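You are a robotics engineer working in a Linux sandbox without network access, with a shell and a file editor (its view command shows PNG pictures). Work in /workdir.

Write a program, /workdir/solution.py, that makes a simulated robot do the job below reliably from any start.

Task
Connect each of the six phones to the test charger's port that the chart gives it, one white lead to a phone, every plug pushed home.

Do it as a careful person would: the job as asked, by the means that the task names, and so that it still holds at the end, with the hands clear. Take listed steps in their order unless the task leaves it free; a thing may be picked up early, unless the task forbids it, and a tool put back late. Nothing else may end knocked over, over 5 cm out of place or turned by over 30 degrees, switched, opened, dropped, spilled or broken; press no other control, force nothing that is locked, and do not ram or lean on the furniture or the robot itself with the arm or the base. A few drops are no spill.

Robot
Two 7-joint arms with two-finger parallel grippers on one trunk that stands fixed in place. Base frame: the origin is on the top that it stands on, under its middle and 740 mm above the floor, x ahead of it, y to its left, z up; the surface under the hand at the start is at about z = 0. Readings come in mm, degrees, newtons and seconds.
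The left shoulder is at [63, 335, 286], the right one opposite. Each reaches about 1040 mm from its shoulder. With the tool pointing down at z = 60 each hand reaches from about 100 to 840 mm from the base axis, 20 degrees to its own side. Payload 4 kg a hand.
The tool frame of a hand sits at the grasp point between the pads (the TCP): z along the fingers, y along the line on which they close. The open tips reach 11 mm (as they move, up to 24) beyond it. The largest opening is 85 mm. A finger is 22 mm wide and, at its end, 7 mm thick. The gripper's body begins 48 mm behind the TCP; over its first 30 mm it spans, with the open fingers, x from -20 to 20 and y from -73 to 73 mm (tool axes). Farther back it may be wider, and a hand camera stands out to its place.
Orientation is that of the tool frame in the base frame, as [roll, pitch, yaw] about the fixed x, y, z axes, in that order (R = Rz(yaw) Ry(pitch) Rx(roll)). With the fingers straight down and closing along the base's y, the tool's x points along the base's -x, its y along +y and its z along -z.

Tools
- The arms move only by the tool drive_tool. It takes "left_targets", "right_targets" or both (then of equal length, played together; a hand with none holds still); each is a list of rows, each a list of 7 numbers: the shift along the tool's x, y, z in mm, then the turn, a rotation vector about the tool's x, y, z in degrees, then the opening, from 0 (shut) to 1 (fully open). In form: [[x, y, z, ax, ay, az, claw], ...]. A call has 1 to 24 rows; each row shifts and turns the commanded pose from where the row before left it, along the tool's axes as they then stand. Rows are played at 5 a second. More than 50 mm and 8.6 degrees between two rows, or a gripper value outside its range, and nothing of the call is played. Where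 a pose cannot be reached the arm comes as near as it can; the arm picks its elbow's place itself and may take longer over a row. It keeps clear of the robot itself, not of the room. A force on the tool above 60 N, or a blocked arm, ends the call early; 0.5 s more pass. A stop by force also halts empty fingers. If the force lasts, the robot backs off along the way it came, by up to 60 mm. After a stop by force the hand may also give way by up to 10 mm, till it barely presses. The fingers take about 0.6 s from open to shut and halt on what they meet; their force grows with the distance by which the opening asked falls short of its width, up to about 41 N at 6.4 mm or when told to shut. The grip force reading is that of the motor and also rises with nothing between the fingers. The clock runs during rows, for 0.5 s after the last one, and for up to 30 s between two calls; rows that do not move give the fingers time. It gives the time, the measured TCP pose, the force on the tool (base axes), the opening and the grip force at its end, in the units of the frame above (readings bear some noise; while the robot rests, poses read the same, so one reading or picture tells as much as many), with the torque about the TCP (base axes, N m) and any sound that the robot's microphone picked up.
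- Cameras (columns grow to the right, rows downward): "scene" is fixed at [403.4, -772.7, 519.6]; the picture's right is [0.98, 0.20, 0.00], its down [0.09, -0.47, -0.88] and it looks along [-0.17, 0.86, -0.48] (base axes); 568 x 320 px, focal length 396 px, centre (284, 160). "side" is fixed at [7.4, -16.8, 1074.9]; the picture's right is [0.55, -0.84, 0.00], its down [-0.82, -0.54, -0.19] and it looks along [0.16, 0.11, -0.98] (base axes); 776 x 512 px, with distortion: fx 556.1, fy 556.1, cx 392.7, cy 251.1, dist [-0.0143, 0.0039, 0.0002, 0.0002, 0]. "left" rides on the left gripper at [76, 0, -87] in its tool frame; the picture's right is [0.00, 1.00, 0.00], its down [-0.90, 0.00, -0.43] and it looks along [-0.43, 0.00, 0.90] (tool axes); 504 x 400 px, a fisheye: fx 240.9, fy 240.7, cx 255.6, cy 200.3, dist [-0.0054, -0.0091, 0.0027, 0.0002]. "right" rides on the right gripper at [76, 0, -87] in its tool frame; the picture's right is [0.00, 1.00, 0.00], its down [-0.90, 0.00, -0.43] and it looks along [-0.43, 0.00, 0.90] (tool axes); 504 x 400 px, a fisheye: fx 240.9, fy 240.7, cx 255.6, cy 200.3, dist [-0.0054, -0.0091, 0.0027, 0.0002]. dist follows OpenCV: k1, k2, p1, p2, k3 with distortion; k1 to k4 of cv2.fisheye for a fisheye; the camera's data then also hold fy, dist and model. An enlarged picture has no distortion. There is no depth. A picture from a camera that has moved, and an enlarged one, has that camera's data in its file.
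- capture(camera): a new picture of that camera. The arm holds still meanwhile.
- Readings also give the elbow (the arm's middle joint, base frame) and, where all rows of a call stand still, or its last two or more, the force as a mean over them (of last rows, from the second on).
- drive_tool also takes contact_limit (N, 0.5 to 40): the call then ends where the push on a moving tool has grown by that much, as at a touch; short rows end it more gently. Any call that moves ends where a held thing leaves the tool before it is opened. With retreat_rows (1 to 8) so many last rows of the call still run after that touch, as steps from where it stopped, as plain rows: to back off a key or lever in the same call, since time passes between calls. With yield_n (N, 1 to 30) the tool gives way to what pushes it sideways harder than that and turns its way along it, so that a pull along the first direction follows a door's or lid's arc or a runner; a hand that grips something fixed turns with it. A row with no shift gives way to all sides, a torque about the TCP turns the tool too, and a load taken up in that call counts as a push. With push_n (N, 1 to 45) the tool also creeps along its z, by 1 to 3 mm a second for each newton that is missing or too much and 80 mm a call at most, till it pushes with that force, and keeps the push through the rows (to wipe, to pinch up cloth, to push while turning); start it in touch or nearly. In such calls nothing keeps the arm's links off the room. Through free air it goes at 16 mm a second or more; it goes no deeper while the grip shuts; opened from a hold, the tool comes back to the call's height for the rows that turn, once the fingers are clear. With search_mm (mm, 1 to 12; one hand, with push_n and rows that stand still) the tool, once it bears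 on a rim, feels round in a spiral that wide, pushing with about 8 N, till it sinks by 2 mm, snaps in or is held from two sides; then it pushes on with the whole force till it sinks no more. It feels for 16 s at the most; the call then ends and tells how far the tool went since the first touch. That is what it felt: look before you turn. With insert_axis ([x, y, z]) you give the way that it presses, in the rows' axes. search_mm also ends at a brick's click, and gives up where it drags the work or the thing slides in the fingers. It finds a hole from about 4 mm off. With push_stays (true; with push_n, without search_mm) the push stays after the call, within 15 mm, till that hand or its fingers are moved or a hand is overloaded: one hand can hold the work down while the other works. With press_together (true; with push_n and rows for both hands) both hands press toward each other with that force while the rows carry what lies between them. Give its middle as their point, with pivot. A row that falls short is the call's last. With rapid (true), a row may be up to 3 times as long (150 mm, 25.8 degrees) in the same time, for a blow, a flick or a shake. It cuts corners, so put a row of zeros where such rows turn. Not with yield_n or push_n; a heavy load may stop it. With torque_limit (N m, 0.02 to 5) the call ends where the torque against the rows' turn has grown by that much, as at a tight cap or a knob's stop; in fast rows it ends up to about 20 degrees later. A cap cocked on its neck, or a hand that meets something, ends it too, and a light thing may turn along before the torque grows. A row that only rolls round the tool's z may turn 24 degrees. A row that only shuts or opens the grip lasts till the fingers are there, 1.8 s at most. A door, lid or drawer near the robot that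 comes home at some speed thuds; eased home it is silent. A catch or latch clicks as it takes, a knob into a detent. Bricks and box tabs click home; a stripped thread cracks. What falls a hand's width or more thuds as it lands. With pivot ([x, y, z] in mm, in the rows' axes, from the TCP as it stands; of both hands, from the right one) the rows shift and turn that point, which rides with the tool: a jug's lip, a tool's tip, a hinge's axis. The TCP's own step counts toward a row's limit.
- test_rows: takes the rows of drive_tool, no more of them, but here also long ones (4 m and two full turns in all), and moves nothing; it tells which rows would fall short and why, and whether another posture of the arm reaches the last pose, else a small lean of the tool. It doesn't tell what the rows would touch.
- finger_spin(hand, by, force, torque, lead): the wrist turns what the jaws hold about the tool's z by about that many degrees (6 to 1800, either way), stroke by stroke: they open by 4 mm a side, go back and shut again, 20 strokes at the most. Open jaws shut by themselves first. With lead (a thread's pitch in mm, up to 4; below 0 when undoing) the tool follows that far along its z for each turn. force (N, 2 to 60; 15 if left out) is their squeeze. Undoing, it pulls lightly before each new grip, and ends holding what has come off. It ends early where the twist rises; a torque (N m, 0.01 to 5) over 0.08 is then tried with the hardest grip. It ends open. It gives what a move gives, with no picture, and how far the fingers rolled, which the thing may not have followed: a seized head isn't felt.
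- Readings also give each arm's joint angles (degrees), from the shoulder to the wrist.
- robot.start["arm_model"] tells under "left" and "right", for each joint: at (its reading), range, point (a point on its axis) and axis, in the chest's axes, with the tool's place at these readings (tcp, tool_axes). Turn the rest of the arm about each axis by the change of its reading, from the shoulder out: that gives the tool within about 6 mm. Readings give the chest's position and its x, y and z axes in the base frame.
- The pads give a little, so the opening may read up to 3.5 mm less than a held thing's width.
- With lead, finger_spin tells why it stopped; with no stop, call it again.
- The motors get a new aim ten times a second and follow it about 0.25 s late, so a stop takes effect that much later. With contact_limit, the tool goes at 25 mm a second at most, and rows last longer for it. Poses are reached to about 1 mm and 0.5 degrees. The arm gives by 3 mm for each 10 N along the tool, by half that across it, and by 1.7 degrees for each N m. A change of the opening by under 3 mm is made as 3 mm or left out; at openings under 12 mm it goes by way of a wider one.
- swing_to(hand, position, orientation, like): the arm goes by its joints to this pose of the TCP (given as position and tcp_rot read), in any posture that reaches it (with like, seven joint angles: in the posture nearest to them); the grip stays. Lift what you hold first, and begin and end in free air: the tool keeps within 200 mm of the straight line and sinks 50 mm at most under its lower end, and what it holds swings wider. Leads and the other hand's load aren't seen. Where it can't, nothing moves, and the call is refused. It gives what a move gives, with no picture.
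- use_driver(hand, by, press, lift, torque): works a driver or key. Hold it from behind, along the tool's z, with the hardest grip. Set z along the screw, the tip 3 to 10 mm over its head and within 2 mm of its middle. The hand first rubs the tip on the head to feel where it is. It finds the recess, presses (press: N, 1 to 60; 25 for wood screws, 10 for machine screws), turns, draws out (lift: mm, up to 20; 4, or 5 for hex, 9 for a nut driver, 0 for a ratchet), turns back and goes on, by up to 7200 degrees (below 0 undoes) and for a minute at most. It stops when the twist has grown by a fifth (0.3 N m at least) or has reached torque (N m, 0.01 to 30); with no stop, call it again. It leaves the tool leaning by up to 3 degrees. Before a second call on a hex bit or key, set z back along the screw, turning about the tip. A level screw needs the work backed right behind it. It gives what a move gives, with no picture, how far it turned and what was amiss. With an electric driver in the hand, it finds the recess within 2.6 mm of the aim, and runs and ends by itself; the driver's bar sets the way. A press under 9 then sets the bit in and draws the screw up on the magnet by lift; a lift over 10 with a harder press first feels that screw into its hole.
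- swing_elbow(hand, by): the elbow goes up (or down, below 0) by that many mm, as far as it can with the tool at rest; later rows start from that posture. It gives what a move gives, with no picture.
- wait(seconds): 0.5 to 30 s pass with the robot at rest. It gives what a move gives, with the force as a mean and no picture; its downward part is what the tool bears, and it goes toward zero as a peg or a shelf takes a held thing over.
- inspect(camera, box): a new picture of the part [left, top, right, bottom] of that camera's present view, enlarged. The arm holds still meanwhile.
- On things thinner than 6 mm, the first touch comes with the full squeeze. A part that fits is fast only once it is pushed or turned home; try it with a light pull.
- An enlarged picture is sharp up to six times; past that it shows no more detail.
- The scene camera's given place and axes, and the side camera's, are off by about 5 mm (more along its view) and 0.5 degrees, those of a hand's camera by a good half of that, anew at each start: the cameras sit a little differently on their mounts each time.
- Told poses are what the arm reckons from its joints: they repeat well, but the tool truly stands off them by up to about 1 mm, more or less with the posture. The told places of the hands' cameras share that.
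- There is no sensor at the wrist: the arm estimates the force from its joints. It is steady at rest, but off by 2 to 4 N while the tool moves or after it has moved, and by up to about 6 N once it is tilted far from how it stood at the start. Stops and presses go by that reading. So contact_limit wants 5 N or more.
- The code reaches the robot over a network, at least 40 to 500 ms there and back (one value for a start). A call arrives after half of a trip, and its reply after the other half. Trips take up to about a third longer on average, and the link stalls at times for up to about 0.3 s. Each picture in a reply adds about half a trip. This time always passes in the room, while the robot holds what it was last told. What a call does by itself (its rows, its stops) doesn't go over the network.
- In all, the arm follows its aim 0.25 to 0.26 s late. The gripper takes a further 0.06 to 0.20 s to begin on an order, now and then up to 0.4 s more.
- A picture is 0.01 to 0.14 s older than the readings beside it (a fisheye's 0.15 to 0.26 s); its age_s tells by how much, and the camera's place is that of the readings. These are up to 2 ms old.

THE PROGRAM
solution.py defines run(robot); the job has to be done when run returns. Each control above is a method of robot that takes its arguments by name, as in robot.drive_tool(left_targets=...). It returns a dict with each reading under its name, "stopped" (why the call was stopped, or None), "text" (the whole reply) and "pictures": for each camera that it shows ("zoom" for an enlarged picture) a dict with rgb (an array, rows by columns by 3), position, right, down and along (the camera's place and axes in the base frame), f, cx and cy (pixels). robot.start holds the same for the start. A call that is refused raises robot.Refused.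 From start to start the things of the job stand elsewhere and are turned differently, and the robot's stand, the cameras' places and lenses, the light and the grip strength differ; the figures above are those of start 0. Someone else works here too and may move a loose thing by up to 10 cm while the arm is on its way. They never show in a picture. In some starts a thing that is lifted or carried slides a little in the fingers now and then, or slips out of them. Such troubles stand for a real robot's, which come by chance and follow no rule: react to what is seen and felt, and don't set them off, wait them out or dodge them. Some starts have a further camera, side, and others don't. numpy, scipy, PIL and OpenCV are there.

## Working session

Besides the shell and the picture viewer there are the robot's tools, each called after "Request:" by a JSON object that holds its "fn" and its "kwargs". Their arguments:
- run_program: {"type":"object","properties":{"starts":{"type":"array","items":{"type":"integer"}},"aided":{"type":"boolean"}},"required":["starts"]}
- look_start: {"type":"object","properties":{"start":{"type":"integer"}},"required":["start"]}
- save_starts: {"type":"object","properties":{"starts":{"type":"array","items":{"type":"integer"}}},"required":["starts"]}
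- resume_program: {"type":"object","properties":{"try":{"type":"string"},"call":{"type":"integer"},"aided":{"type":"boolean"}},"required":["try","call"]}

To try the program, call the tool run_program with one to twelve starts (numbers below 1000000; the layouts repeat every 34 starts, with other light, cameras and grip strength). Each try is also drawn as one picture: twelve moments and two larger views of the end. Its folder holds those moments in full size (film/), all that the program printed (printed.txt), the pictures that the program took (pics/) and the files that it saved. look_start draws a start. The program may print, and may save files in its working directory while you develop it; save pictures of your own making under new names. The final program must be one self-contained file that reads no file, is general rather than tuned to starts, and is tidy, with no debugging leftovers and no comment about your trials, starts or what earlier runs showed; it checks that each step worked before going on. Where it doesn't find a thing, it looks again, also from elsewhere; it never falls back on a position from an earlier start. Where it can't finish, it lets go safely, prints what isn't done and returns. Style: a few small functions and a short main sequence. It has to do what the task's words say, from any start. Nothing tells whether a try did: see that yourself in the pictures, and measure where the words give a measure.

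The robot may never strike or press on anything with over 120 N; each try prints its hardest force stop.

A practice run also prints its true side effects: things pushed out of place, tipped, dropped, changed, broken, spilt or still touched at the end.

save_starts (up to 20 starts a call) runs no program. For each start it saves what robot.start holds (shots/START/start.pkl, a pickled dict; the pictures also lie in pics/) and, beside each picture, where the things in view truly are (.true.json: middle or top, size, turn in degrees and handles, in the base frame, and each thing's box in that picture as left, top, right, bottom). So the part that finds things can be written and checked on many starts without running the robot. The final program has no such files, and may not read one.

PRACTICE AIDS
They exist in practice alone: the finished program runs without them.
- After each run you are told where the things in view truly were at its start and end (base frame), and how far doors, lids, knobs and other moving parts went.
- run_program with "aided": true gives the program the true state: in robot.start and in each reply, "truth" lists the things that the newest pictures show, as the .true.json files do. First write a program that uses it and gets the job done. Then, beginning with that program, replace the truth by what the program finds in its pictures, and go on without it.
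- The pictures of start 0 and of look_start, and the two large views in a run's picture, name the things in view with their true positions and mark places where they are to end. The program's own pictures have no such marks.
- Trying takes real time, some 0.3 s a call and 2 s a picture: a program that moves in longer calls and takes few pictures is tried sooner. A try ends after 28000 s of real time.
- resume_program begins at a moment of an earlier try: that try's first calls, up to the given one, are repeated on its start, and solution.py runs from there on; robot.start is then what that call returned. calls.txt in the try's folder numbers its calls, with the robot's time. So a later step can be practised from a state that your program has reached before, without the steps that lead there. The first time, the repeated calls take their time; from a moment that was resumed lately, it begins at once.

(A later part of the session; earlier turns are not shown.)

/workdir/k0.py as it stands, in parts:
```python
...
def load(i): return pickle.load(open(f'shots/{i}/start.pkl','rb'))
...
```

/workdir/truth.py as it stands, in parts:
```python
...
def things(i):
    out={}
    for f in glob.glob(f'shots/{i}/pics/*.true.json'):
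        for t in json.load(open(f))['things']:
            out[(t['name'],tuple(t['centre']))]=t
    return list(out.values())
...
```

```bash
cd /workdir && cat lib0.py && cat solution.py && ls runs runs/010_start0/pics
```

```text
import numpy as np, time, pickle
from scipy.spatial.transform import Rotation as Rot
np.set_printoptions(precision=2,suppress=True,linewidth=150)
def frame(z,x):
    z=np.array(z,float);z/=np.linalg.norm(z);x=np.array(x,float);x-=z*(x@z);x/=np.linalg.norm(x)
    return np.c_[x,np.cross(z,x),z]
class B:
    def __init__(s,robot):
        s.r=robot;s.s=robot.start;s.claw={h:min(1,s.s[h+'_opening']/85) for h in('left','right')};s.n=0
    def pose(s,h): return np.array(s.s[h+'_position']),Rot.from_euler('xyz',s.s[h+'_tcp_rot'],degrees=True).as_matrix()
    def call(s,name,**k):
        t=time.time();r=getattr(s.r,name)(**k)
        if 'left_position' in r: s.s=r
        s.dt=time.time()-t
        return r
    def rows(s,h,p,R,claw,step=40,turn=7):
        p0,R0=s.pose(h);p=np.array(p,float)
        rv=Rot.from_matrix(R0.T@R).as_rotvec()
        n=int(max(1,np.ceil(np.linalg.norm(p-p0)/step),np.ceil(np.degrees(np.linalg.norm(rv))/turn)))
        return [[*((R0@Rot.from_rotvec(rv*i/n).as_matrix()).T@(p-p0)/n),*np.degrees(rv/n),claw] for i in range(n)]
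    def move(s,h,p=None,R=None,claw=None,step=40,turn=7,**k):
        p0,R0=s.pose(h)
        if p is None:p=p0
        if R is None:R=R0
        if claw is not None:s.claw[h]=claw
        rows=s.rows(h,p,R,s.claw[h],step,turn)
        for i in range(0,len(rows),24):
            r=s.call('drive_tool',**{h+'_targets':[[float(v) for v in w] for w in rows[i:i+24]]},**k)
            if r['stopped']:break
        p1,R1=s.pose(h)
        print(h,'to',np.array(p),'err',p1-p,round(np.degrees(Rot.from_matrix(R1.T@R).magnitude()),2),'F',r[h+'_contact_force'],'open',r[h+'_opening'],r[h+'_grasp_force'],'q',r[h+'_joint angles'],r['stopped'],'t',r['clock'],round(s.dt,1),list(r.get('pictures',{})))
        return r
    def pic(s,cam,box=None,name=None):
        r=s.call('capture',camera=cam) if box is None else s.call('inspect',camera=cam,box=[int(b) for b in box])
        v=r['pictures']['zoom' if box is not None else cam]

        if name: pickle.dump((v,{k:x for k,x in s.s.items() if k not in('pictures','text')}),open(name+'.pkl','wb'))
        return v
def proj(v,P):
    d=np.asarray(P,float)-v['position'];x,y,z=d@v['right'],d@v['down'],d@v['along']
    if v.get('model')=='fisheye':
        r=np.hypot(x,y);t=np.arctan2(r,z);k=v['dist'];s=t*(1+k[0]*t**2+k[1]*t**4+k[2]*t**6+k[3]*t**8)/np.maximum(r,1e-9)
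    else: s=1/z
    return np.stack([v['cx']+v['f']*x*s,v['cy']+v.get('fy',v['f'])*y*s],-1)
def ray(v,uv):
    uv=np.asarray(uv,float);x=(uv[...,0]-v['cx'])/v['f'];y=(uv[...,1]-v['cy'])/v.get('fy',v['f'])
    z=np.ones_like(x)
    if v.get('model')=='fisheye':
        r=np.hypot(x,y);t=r.copy();k=v['dist']
        for _ in range(6): t=r/(1+k[0]*t**2+k[1]*t**4+k[2]*t**6+k[3]*t**8)
        s=np.sin(t)/np.maximum(r,1e-9);x=x*s;y=y*s;z=np.cos(t)
    return x[...,None]*v['right']+y[...,None]*v['down']+z[...,None]*v['along']
def onz(v,uv,z):
    d=ray(v,uv);return v['position']+d*((z-v['position'][2])/d[...,2])[...,None]
def loadpic(f):
    import json,cv2
    v=json.load(open(f+'.json'));v={k:(np.array(x) if isinstance(x,list) else x) for k,x in v.items()};v['rgb']=cv2.imread(f+'.png')[...,::-1].copy();return v
def tri(obs):
    A=np.zeros((3,3));b=np.zeros(3)
    for v,uv in obs:
        d=ray(v,np.array(uv,float));d=d/np.linalg.norm(d);M=np.eye(3)-np.outer(d,d);A+=M;b+=M@v['position']
    P=np.linalg.solve(A,b);return P,[round(float(np.linalg.norm(proj(v,P)-uv)),1) for v,uv in obs]
def ortho(v,z,x0,x1,y0,y1,s=1):
    import cv2
    X,Y=np.meshgrid(np.arange(x1,x0,-1/s),np.arange(y1,y0,-1/s),indexing='ij')
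    uv=proj(v,np.stack([X,Y,X*0+z],-1)).astype(np.float32)
    return cv2.remap(v['rgb'],uv[...,0],uv[...,1],cv2.INTER_CUBIC)
SH={'left':np.array([60,335,286.]),'right':np.array([60,-335,286.])}
SG={'left':np.array([-1,1,1,1,1,1,1]),'right':np.array([1,1,-1,1,-1,1,-1])}
LIM=np.array([175,126,175,145,175,117,175.])
U,F,W=421.,314.5,309.5
def zyz(M): return np.arctan2(M[1,2],M[0,2]),np.arccos(np.clip(M[2,2],-1,1)),np.arctan2(M[2,1],-M[2,0])
def ik(h,p,R,sw=0):
    w=np.array(p,float)-W*R[:,2]-SH[h];d=np.linalg.norm(w)
    if not abs(U-F)<d<U+F: return None
    e=w/d;up=np.array([0,0,1.])-e*e[2];up/=np.linalg.norm(up);s=np.radians(sw)
    n=up*np.cos(s)+np.cross(up,e)*np.sin(s)
    c=(U*U+d*d-F*F)/(2*d);el=e*c+n*np.sqrt(U*U-c*c)
    z=el/U;f=(w-el)/F;x=f-z*(f@z);x/=np.linalg.norm(x);M=np.c_[x,np.cross(z,x),z]
    q4=np.arccos(f@z);M4=M@Rot.from_euler('y',q4).as_matrix()
    u=np.degrees([*zyz(M),q4,*zyz(M4.T@R@np.diag([-1,-1,1]))])
    return u*SG[h],el+SH[h]
def branches(q):
    out=[]
    for a in (0,1):
        for b in (0,1):
            r=q.copy()
            if a: r[0]+=180;r[1]*=-1;r[2]+=180
            if b: r[4]+=180;r[5]*=-1;r[6]+=180
            out.append((r+180)%360-180)
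    return out
def swing(b,h,p,R,sw=0):
    q0=np.array(b.s[h+'_joint angles']);q,_=ik(h,p,R,sw)
    q=min(branches(q),key=lambda r:np.abs(r-q0).sum()*.3+np.abs(r[[0,2,4,6]]).sum())
    r=b.call('swing_to',hand=h,position=[float(x) for x in p],orientation=[float(x) for x in Rot.from_matrix(R).as_euler('xyz',degrees=True)],like=[float(x) for x in q])
    p1,R1=b.pose(h)
    print(h,'swing',np.array(p),'err',p1-p,round(np.degrees(Rot.from_matrix(R1.T@R).magnitude()),2),'like',q.round(),'q',r[h+'_joint angles'],r['stopped'],'t',r['clock'],round(b.dt,1))
def zoom(b,cam,P,w):
    v=b.pic(cam);c=np.clip(proj(v,P),w,[504-w,400-w]);return b.pic(cam,[c[0]-w,c[1]-w,c[0]+w,c[1]+w])
def rot(yaw,pitch=0):
    return Rot.from_euler('ZY',[yaw,-pitch],degrees=True).as_matrix()@np.diag([1.,-1,-1])
def yp(b,h):
    p,R=b.pose(h);q=np.array(b.s[h+'_joint angles'])*SG[h]
    yaw=np.degrees(np.arctan2(R[0,1],-R[1,1]));hint=q[0]+q[2]-q[4]-q[6]
    yaw+=360*np.round((hint-yaw)/360)
    return np.array([*p,yaw,np.degrees(np.arctan2(R[2,0],-R[2,2]))])
def go(b,left=None,right=None,cl=None,cr=None,step=40,turn=8,quiet=False,**k):
    paths={}
    if cl is not None:b.claw['left']=cl
    if cr is not None:b.claw['right']=cr
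    for h,way in(('left',left),('right',right)):
        if way is None: continue
        way=np.atleast_2d(np.array(way,float));cur=yp(b,h);pts=[]
        for w in way:
            n=int(max(1,np.ceil(np.linalg.norm(w[:3]-cur[:3])/step),np.ceil(np.linalg.norm(w[3:]-cur[3:])/turn)))
            pts+=[cur+(w-cur)*(i+1)/n for i in range(n)];cur=w
        paths[h]=pts
    n=max(map(len,paths.values()));rows={}
    for h,pts in paths.items():
        p,R=b.pose(h);rows[h]=[]
        for w in pts+pts[-1:]*(n-len(pts)):
            R1=rot(*w[3:]);rows[h].append([float(x) for x in(*(R.T@(w[:3]-p)),*Rot.from_matrix(R.T@R1).as_rotvec(degrees=True),b.claw[h])]);p,R=w[:3],R1
    for i in range(0,n,24):
        r=b.call('drive_tool',**{h+'_targets':x[i:i+24] for h,x in rows.items()},**k)
        if r['stopped']:break
    for h,pts in paths.items():
        print(h[0],pts[-1].round(),'err',(yp(b,h)-pts[-1]).round(1),'F',r[h+'_contact_force'],'op',r[h+'_opening'],'q',np.round(r[h+'_joint angles']).astype(int),r['stopped'] or '','t',r['clock'],round(b.dt))
    return r
def give(P,be):
    s,c=np.sin(np.radians(be)),np.cos(np.radians(be));A=np.array([0,-c,-s]);T=np.array([0,-s,c]);P=np.array(P,float)
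    return (lambda a=0,t=0:[*(P+(14+a)*A+(20.3+t)*T),90,be]),(lambda a=0,t=0:[*(P+(a-23)*A+t*T),-90,90-be])
import sys,os
sys.path.insert(0,'/workdir')
from lib0 import *
def run(robot):
    b=B(robot);b.claw['left']=0
    def show(r): print('   ',r['left_position'],r['left_contact_force'],r['left_opening'],r['stopped'],r['clock'],[l for l in r['text'].split('\n') if not l.startswith(('left','right','chest','clock'))])
    S=np.array([417.3,-75.3,145])
    go(b,left=[[300,0,420,0,0],[*S[:2],300,0,0],[*S[:2],145+42+8,0,0]],right=[300,-330,400,90,0])
    zoom(b,'left',S,30)
    b.pic('scene',[260,80,420,300])
    r=b.call('drive_tool',left_targets=[[0,0,5,0,0,0,0]]*3,contact_limit=6);show(r)
    zoom(b,'left',S,30)
    r=b.call('drive_tool',left_targets=[[0,0,0,0,0,0,0]]*5,push_n=25,search_mm=4);show(r)
    zoom(b,'left',S,30)
    r=b.call('drive_tool',left_targets=[[0,0,0,0,0,0,0]]*5,push_n=35);show(r)
    zoom(b,'left',S,30)
    for k in range(12):
        r=b.call('drive_tool',left_targets=[[0,0,-2,0,0,0,0]]);show(r)
    b.pic('scene',[260,80,420,300])
runs:
003_start0
004_start0
005_start0
005_start12
005_start25
005_start3
006_start0
007_start0
008_start0
009_start0
010_start0

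runs/010_start0/pics:
026_left.json
026_left.png
027_zoom.json
027_zoom.png
028_zoom.json
028_zoom.png
030_left.json
030_left.png
031_zoom.json
031_zoom.png
034_left.json
034_left.png
035_zoom.json
035_zoom.png
037_left.json
037_left.png
038_zoom.json
038_zoom.png
053_zoom.json
053_zoom.png
```

View /workdir/start0/pics/000_scene.png

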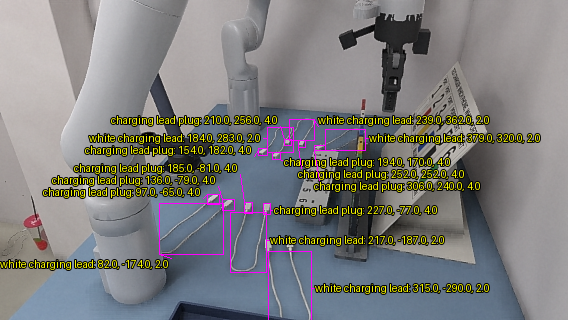

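View /workdir/start0/pics/000_side.png

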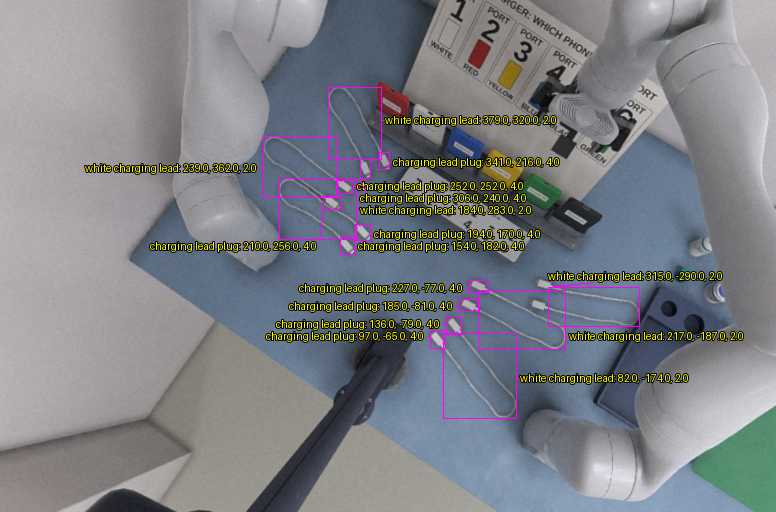

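```bash
cd /workdir && cat mont.py truth.py && cat runs/010_start0/printed.txt | head -40 && python3 mont.py 3,450,450 runs/010_start0/pics/{027,031,035,038,028,053}_zoom.png
```

```text
import sys,cv2,numpy as np
def mont(ims,out,cols=3,w=504,h=504,labels=None):
    T=[]
    for k,im in enumerate(ims):
        lab=labels[k] if labels else ''
        if isinstance(im,str): lab=lab or im.split('/')[-1][:-4]; im=cv2.imread(im)
        s=min(w/im.shape[1],h/im.shape[0]);im=cv2.resize(im,None,fx=s,fy=s,interpolation=cv2.INTER_AREA if s<1 else cv2.INTER_CUBIC)
        t=np.zeros((h,w,3),np.uint8);t[:min(h,im.shape[0]),:min(w,im.shape[1])]=im[:h,:w]
        cv2.putText(t,str(lab),(3,15),0,0.5,(0,0,255),1);T.append(t)
    while len(T)%cols:T.append(T[0]*0)
    cv2.imwrite(out,np.vstack([np.hstack(T[k:k+cols]) for k in range(0,len(T),cols)]))
if __name__=='__main__':
    a=sys.argv[1:];cols=3;w=h=504
    if a[0][0].isdigit() and ',' in a[0]: cols,w,h=map(int,a.pop(0).split(','))
    mont(a,'v/m.png',cols,w,h)
import json,glob,numpy as np
def things(i):
    out={}
    for f in glob.glob(f'shots/{i}/pics/*.true.json'):
        for t in json.load(open(f))['things']:
            out[(t['name'],tuple(t['centre']))]=t
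    return list(out.values())
if __name__=='__main__':
    import cv2
    names=set()
    ims=[]
    for i in range(34):
        T=things(i); names|={t['name'] for t in T}
        im=np.full((300,480,3),255,np.uint8)
        P=lambda p:(int(240-(p[1]-100)*0.35),int(250-p[0]*0.35))
        for s in (1,-1): cv2.circle(im,P([60,330*s]),16,(128,128,128),-1)
        cv2.circle(im,P([0,0]),14,(0,0,0),-1)
        for t in T:
            if 'corners' in t: cv2.polylines(im,[np.array([P(c) for c in t['corners']])],True,(0,150,0))
            else: cv2.circle(im,P(t['centre']),3,(0,0,255),-1)
        cv2.putText(im,f"{i} n={sum('plug' in t['name'] for t in T)}",(5,25),0,0.7,(0,0,255),2); ims.append(im[40:,40:400])
        cv2.putText(ims[-1],f"{i}",(5,25),0,0.7,(0,0,255),2)
    print(names)
    while len(ims)<35: ims.append(ims[0]*0)
    cv2.imwrite('v/lay.png',np.vstack([np.hstack(ims[k:k+5]) for k in range(0,35,5)]))
l [417. -75. 195.   0.   0.] err [ 0.5  0.6 -0.1 -0.4  0.2] F [0.4, -0.6, 0.2] op 13.3 q [ 46  37  -5  76   3  68 -50]  t 33.8 16
r [ 300. -330.  400.   90.    0.] err [ 0.5  0.7  0.1  0.3 -0.2] F [-0.1, 2.2, 0.2] op 25.9 q [ 39 -13  29  99   6  92  80]  t 33.8 16
    [417.8, -75.3, 185.8] [-1.4, -0.9, 0.9] 13.3 stopped in row 3 (left hand): the force on the tool changed by as much as was asked; the commanded pose now lies on the row's line, as far along as the tool got 35.5 ["stopped in row 3 (left hand): the force on the tool changed by as much as was asked; the commanded pose now lies on the row's line, as far along as the tool got"]
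    [421.1, -74.9, 181.7] [-1.4, 0.4, 0.9] 12.9 stopped in row 5 (left hand): it sank and bears again, or is held from two sides; the commanded pose is now the measured one 45.9 ['the left tool went since the first touch: [2.9, 0.5, -4.0]', 'heard: snap', 'stopped in row 5 (left hand): it sank and bears again, or is held from two sides; the commanded pose is now the measured one']
    [421.8, -75.3, 179.3] [-6.1, 8.1, 31.9] 12.9 None 47.7 []
    [421.9, -75.1, 179.3] [-5.2, 6.8, 29.2] 12.9 None 48.7 []
    [421.9, -75.1, 179.3] [-5.1, 6.7, 27.5] 12.9 None 49.5 []
    [421.9, -75.1, 179.3] [-4.4, 5.8, 24.3] 12.9 None 50.3 []
    [422.0, -75.2, 179.3] [-3.6, 5.0, 21.1] 12.9 None 51.0 []
    [422.0, -75.2, 179.3] [-3.0, 4.2, 17.9] 12.9 None 51.8 []
    [422.0, -75.2, 179.3] [-2.3, 3.3, 14.7] 12.9 None 52.5 []
    [422.0, -75.2, 179.3] [-1.5, 2.5, 11.4] 12.9 None 53.3 []
    [422.0, -75.2, 179.3] [-0.9, 1.7, 8.2] 12.9 None 54.1 []
    [421.7, -75.2, 179.3] [-0.6, 1.0, 5.1] 12.9 None 54.8 []
    [420.7, -75.2, 179.2] [-0.7, 0.4, 2.0] 12.9 None 55.6 []
    [420.9, -75.1, 181.1] [-0.5, 0.1, 1.4] 12.9 None 56.5 []
    [421.5, -75.0, 183.6] [-1.1, -0.2, 0.6] 12.9 None 57.4 []
```

View /workdir/v/m.png

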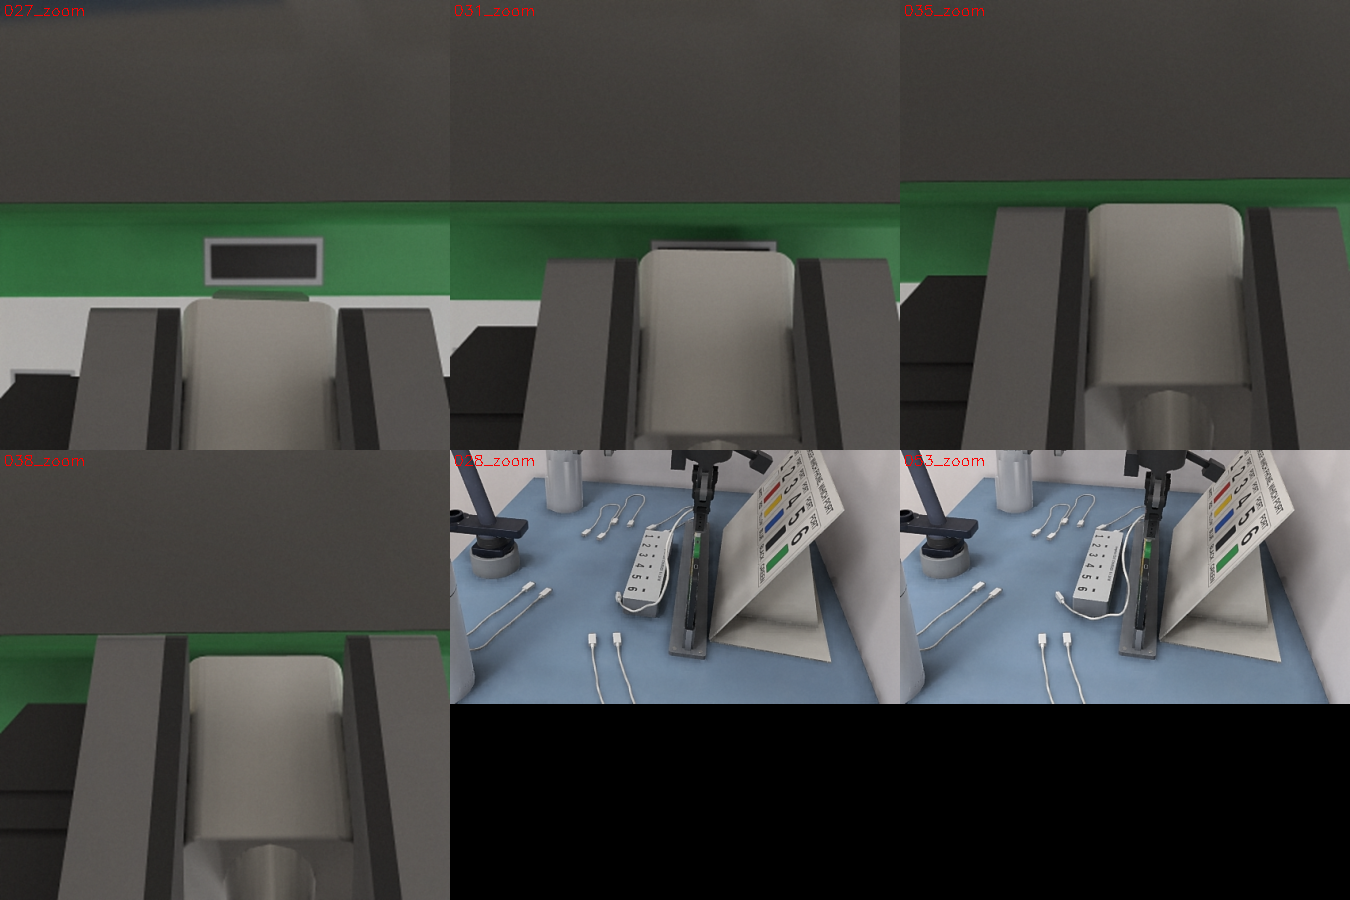

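```bash
cd /workdir
cat runs/009_start0/printed.txt; ls runs/009_start0 runs/009_start0/pics runs/009_start0/film
```

```text
[483.5 399.7 330.2 180.   -0.1] [456.7 -53.5 271.7 180.    0. ]
l [330. 330. 450. -90.  10.] err [ 0.1  0.   0.  -0.3  0. ] F [0.1, -0.8, 2.4] op 35.7 q [ 56 -12  53  87  -1 100  87]  t 7.9 2
r [226. -63. 120. -84.   0.] err [ 0.7 -0.1  0.6  0.1  0.2] F [-2.0, 1.6, 1.8] op 30.1 q [  73   18   19  127  -10   36 -131]  t 7.9 2
r [226. -63.  24. -84.   0.] err [-0.8  0.2 -0.6 -0.2 -0.1] F [-0.5, 1.2, 1.6] op 30.1 q [  66   33   10  132  -20   16 -122]  t 9.1 1
r [226. -63.  24. -84.   0.] err [ 0.7  0.6  0.5  0.1 -0.2] F [0.4, 1.6, 1.1] op 13.3 q [  65   33   10  132  -20   16 -122]  t 10.4 2
r [230.  -0. 420. -84.   0.] err [ 0.  -0.7  0.8  0.1 -0.2] F [0.4, 1.7, 0.1] op 13.3 q [  79    8   20   78   -3   95 -143]  t 13.1 7
r [250.  75. 398.  90.  60.] err [ 0.4  0.6 -0.3 -0.2 -0.4] F [-2.1, 2.5, 0.3] op 13.3 q [ 74  -8  34 125 -70  41  99]  t 20.8 6
l [250. 100. 450. -90.  30.] err [-0.7 -0.2 -0.4 -0.  -0.1] F [-0.6, 0.3, 0.0] op 35.7 q [ 58 -18  23 101 -17  78  56]  t 23.2 5
l [250. 112. 420. -90.  30.] err [ 0.  -0.2 -0.1 -0.   0.1] F [-0.3, -0.5, 2.1] op 35.7 q [ 58 -19  25 107 -18  74  60]  t 24.5 2
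l [250. 112. 420. -90.  30.] err [ 0.2  0.  -0.2  0.1  0.1] F [0.1, -0.5, 2.1] op 13.3 q [ 58 -19  25 107 -18  74  60]  t 25.8 2
r [250.  75. 398.  90.  60.] err [-0.3  0.5  0.6 -0.2  0.2] F [-1.4, 3.3, -1.3] op 25.9 q [ 74  -8  34 126 -72  40 101]  t 27.0 2
r [ 260. -150.  350.   90.   20.] err [ 1.8 -0.8  0.6 -0.1  0.1] F [-1.5, 1.8, 0.3] op 25.9 q [ 46 -15  20 114 -14  72  66]  t 29.1 4
l [220. 120. 430.  90.   0.] err [ 0.4  0.7  1.2 -0.2  0.2] F [-0.4, -0.6, 0.9] op 13.3 q [   8   -7  -36   89   -4   97 -135]  t 34.4 17
l [200. 130. 120.  90.   0.] err [-0.2 -0.4 -0.6 -0.1 -0.1] F [-0.4, 0.8, 2.2] op 13.3 q [  22   15  -39  137   18   32 -165]  t 37.4 8
runs/009_start0:
calls.txt
film
film.png
pics
printed.txt
solution.py

runs/009_start0/film:
00_0s.png
01_5s.png
02_13s.png
03_13s.png
04_19s.png
05_21s.png
06_27s.png
07_29s.png
08_34s.png
09_35s.png
10_38s.png
11_38s.png

runs/009_start0/pics:
000_left.json
000_left.png
000_right.json
000_right.png
000_scene.json
000_scene.png
000_side.json
000_side.png
008_scene.json
008_scene.png
009_side.json
009_side.png
013_scene.json
013_scene.png
014_side.json
014_side.png
016_left.json
016_left.png
017_zoom.json
017_zoom.png
023_left.json
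023_left.png
024_scene.json
024_scene.png
027_right.json
027_right.png
028_scene.json
028_scene.png
030_right.json
030_right.png
031_scene.json
031_scene.png
032_side.json
032_side.png
```

```bash
cd /workdir && python3 mont.py 3,600,420 runs/009_start0/pics/{008_scene,013_scene,016_left,024_scene,027_right,028_scene,030_right,031_scene,032_side}.png
```

```text
(no output)
```

View /workdir/v/m.png

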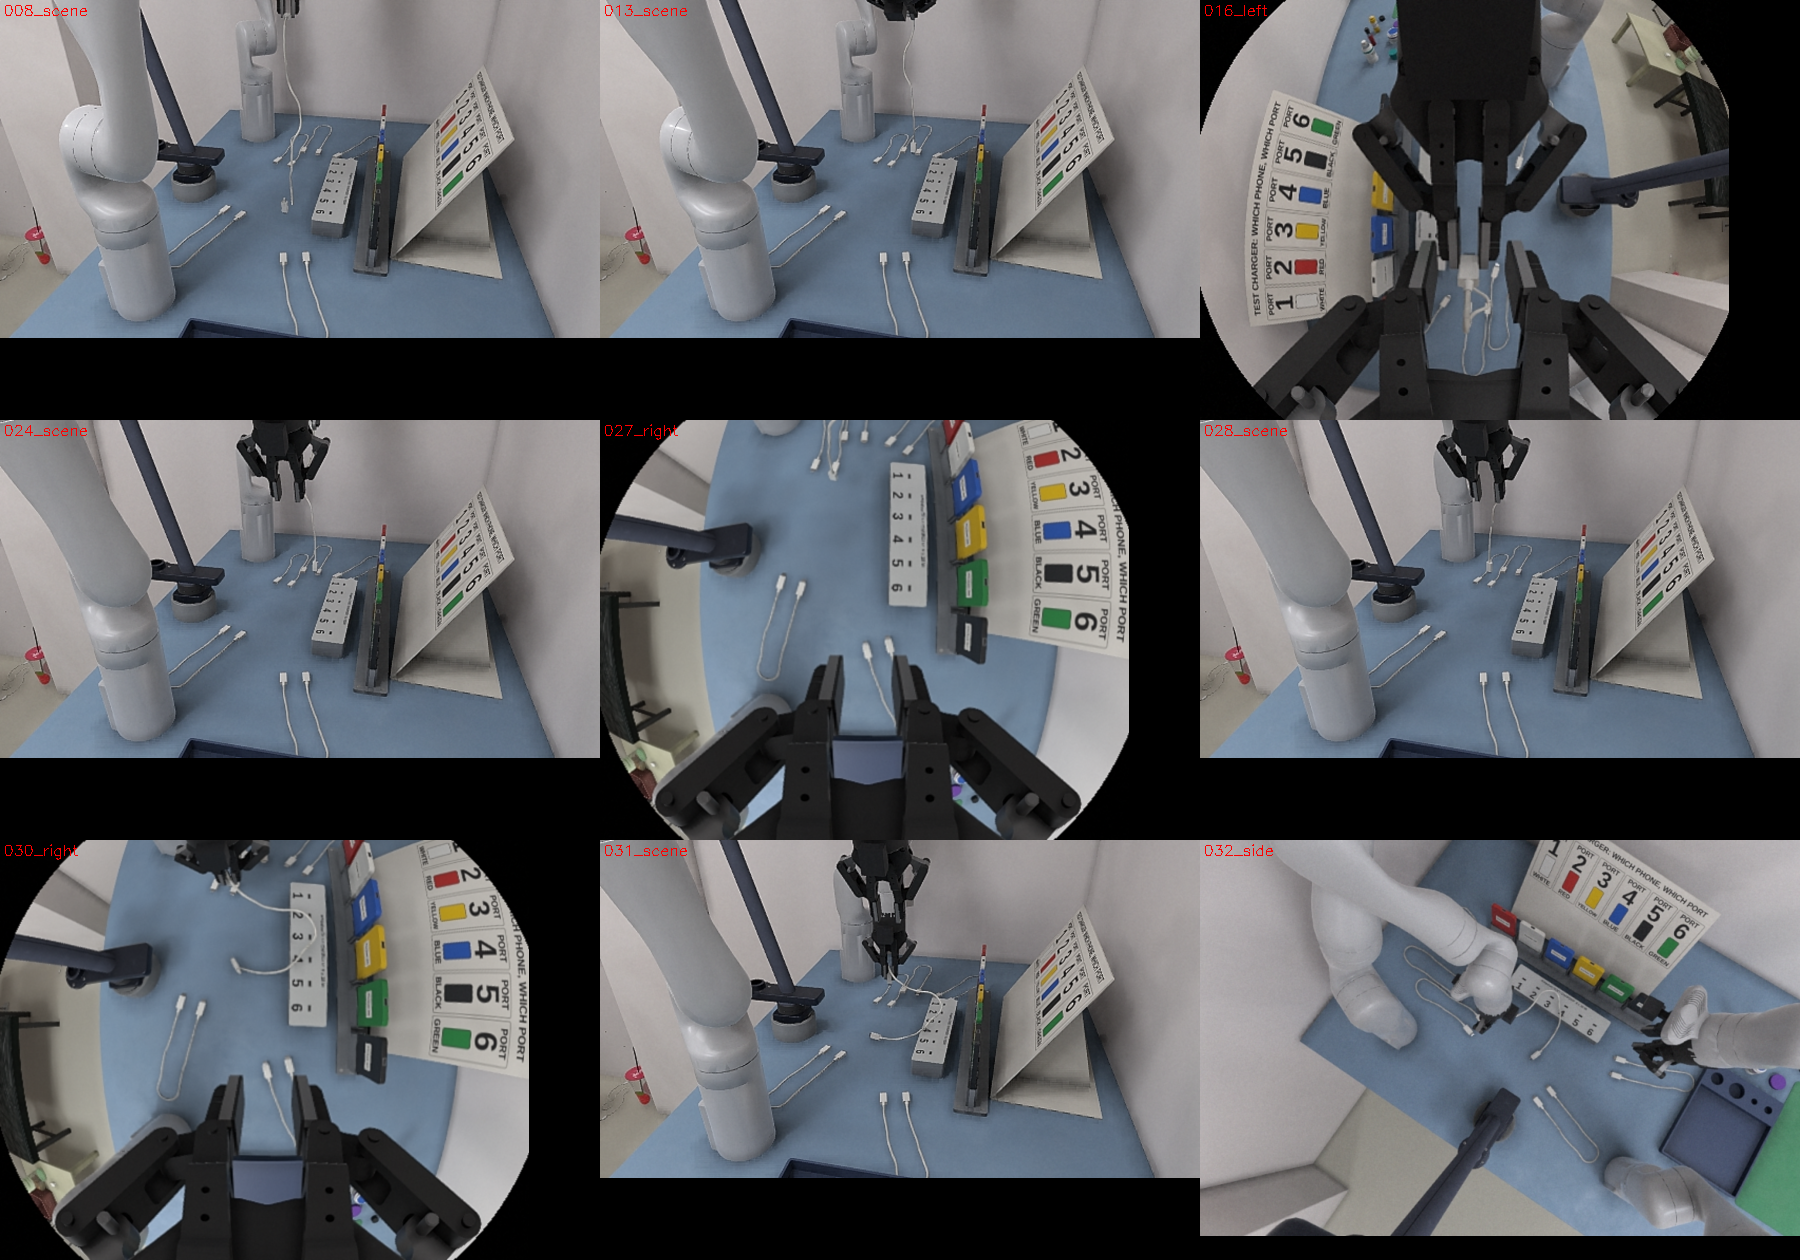

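```bash
cd /workdir && cat > st.py <<'E'
import pickle,numpy as np
from truth import things
np.set_printoptions(precision=0,suppress=True,linewidth=200)
for i in range(34):
    s=pickle.load(open(f'shots/{i}/start.pkl','rb'))
    T=things(i);P=np.array([t['centre'] for t in T if 'plug' in t['name']])
    print(i,np.array(s['left_position']),np.array(s['right_position']),round(s['left_joint angles'][6]),round(s['right_joint angles'][6]),'side' in s['pictures'],'z',sorted(set(P[:,2])),'y',P[:,1].min(),P[:,1].max(), s['chest position'])
print(T[0],T[-1])
E
python3 st.py; python3 truth.py
```

```text
0 [484. 400. 330.] [457. -54. 272.] -149 140 True z [np.float64(4.0)] y -81.0 256.0 [-0.1, -0.0, 285.8]
1 [536. 448. 268.] [376.  -1. 344.] -141 134 True z [np.float64(4.0)] y -62.0 332.0 [0.2, -0.0, 285.7]
2 [433. 156. 292.] [ 494. -227.  304.] 144 140 True z [np.float64(4.0)] y -115.0 171.0 [0.2, -0.1, 285.8]
3 [170. 663. 347.] [376.  24. 284.] -106 132 True z [np.float64(4.0)] y 183.0 636.0 [-0.0, -0.1, 286.0]
4 [449. 468. 351.] [376.  -4. 332.] -153 135 True z [np.float64(4.0)] y -52.0 312.0 [-0.2, 0.1, 285.7]
5 [459. 290. 356.] [375. -28. 284.] 153 134 True z [np.float64(4.0)] y -106.0 229.0 [0.2, 0.1, 285.6]
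6 [460. 289. 312.] [ 445. -117.  299.] 149 139 True z [np.float64(4.0)] y -144.0 257.0 [-0.0, 0.1, 285.9]
7 [430. 162. 279.] [ 492. -230.  266.] 144 140 True z [np.float64(4.0)] y -128.0 165.0 [-0.1, 0.0, 285.7]
8 [420. 185. 306.] [ 431. -158.  311.] 149 142 True z [np.float64(4.0)] y -198.0 222.0 [-0.1, -0.1, 285.8]
9 [414. 201. 297.] [ 429. -165.  269.] 154 140 True z [np.float64(4.0)] y -136.0 240.0 [0.0, -0.1, 285.9]
10 [490. 380. 343.] [374. -46. 338.] -164 135 True z [np.float64(4.0)] y -9.0 296.0 [0.0, 0.1, 285.6]
11 [420. 466. 295.] [376.  11. 330.] -147 133 True z [np.float64(4.0)] y 46.0 518.0 [-0.1, 0.1, 285.9]
12 [470. 273. 335.] [ 439. -137.  315.] 155 142 True z [np.float64(4.0)] y -243.0 223.0 [0.1, -0.0, 285.9]
13 [342. 526. 360.] [372.  54. 230.] -144 128 True z [np.float64(4.0)] y -47.0 438.0 [0.1, -0.2, 285.7]
14 [517. 355. 284.] [375. -32. 279.] -157 134 True z [np.float64(4.0)] y -95.0 275.0 [-0.0, -0.1, 285.9]
15 [413. 203. 340.] [450. -92. 288.] 152 138 True z [np.float64(4.0)] y -181.0 235.0 [0.1, 0.1, 285.8]
16 [506. 370. 263.] [450. -93. 263.] -160 138 True z [np.float64(4.0)] y -127.0 275.0 [0.0, 0.2, 285.8]
17 [523. 372. 338.] [374. -39. 318.] -155 135 True z [np.float64(4.0)] y -118.0 276.0 [0.0, -0.1, 285.7]
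18 [496. 385. 315.] [373. -44. 282.] -152 135 True z [np.float64(4.0)] y -162.0 235.0 [0.0, -0.1, 285.6]
19 [487. 240. 257.] [ 436. -146.  288.] 157 142 True z [np.float64(4.0), np.float64(7.0)] y -165.0 173.0 [0.1, -0.1, 285.8]
20 [476. 262. 273.] [ 436. -147.  359.] 156 144 True z [np.float64(4.0)] y -197.0 198.0 [0.0, 0.0, 285.8]
21 [408. 212. 276.] [ 431. -162.  328.] 154 143 True z [np.float64(4.0)] y -135.0 216.0 [0.0, -0.1, 285.9]
22 [340. 526. 359.] [376.  21. 352.] -143 134 True z [np.float64(4.0)] y 13.0 391.0 [0.0, 0.0, 285.7]
23 [479. 256. 318.] [ 445. -114.  260.] 155 139 True z [np.float64(4.0)] y -140.0 180.0 [0.1, -0.1, 286.0]
24 [406. 216. 302.] [ 498. -219.  275.] 156 140 True z [np.float64(4.0)] y -242.0 210.0 [-0.1, 0.1, 286.0]
25 [485. 575. 258.] [374.  34. 319.] -138 133 True z [np.float64(4.0)] y 157.0 597.0 [-0.0, -0.1, 285.8]
26 [452. 434. 255.] [375.  23. 297.] -148 132 True z [np.float64(4.0)] y -123.0 322.0 [-0.2, -0.0, 285.9]
27 [510. 329. 251.] [ 448. -106.  279.] -148 138 True z [np.float64(4.0)] y -241.0 214.0 [0.1, 0.0, 285.5]
28 [411. 417. 283.] [377.  -9. 302.] -148 133 True z [np.float64(4.0)] y -118.0 292.0 [0.1, 0.1, 285.8]
29 [499. 216. 260.] [ 426. -171.  354.] 147 144 True z [np.float64(4.0)] y -182.0 201.0 [-0.1, -0.2, 285.8]
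30 [378. 545. 323.] [372.  55. 313.] -140 129 True z [np.float64(4.0)] y -47.0 419.0 [0.1, -0.0, 285.7]
31 [470. 273. 260.] [ 445. -116.  256.] 158 138 True z [np.float64(4.0)] y -156.0 235.0 [0.1, -0.2, 285.8]
32 [479. 257. 265.] [ 485. -246.  307.] 160 147 True z [np.float64(4.0)] y -211.0 184.0 [-0.0, 0.1, 285.9]
33 [454. 432. 332.] [372. -50. 349.] -152 136 True z [np.float64(4.0)] y -153.0 271.0 [0.3, -0.0, 285.6]
{'name': 'white charging lead', 'centre': [194.0, 292.0, 2.0], 'corners': [[129.0, 225.0, 4.0], [165.0, 204.0, 4.0], [244.0, 349.0, 2.0], [220.0, 363.0, 2.0]], 'top_z': 4.0, 'box': [116, -33, 221, 40]} {'name': 'white charging lead', 'centre': [260.0, -244.0, 4.0], 'corners': [[209.0, -303.0, 8.0], [238.0, -317.0, 7.0], [325.0, -174.0, 4.0], [288.0, -156.0, 4.0]], 'top_z': 9.0, 'box': [-6, 71, 27, 122]}
{'white charging lead', 'charging lead plug'}
```

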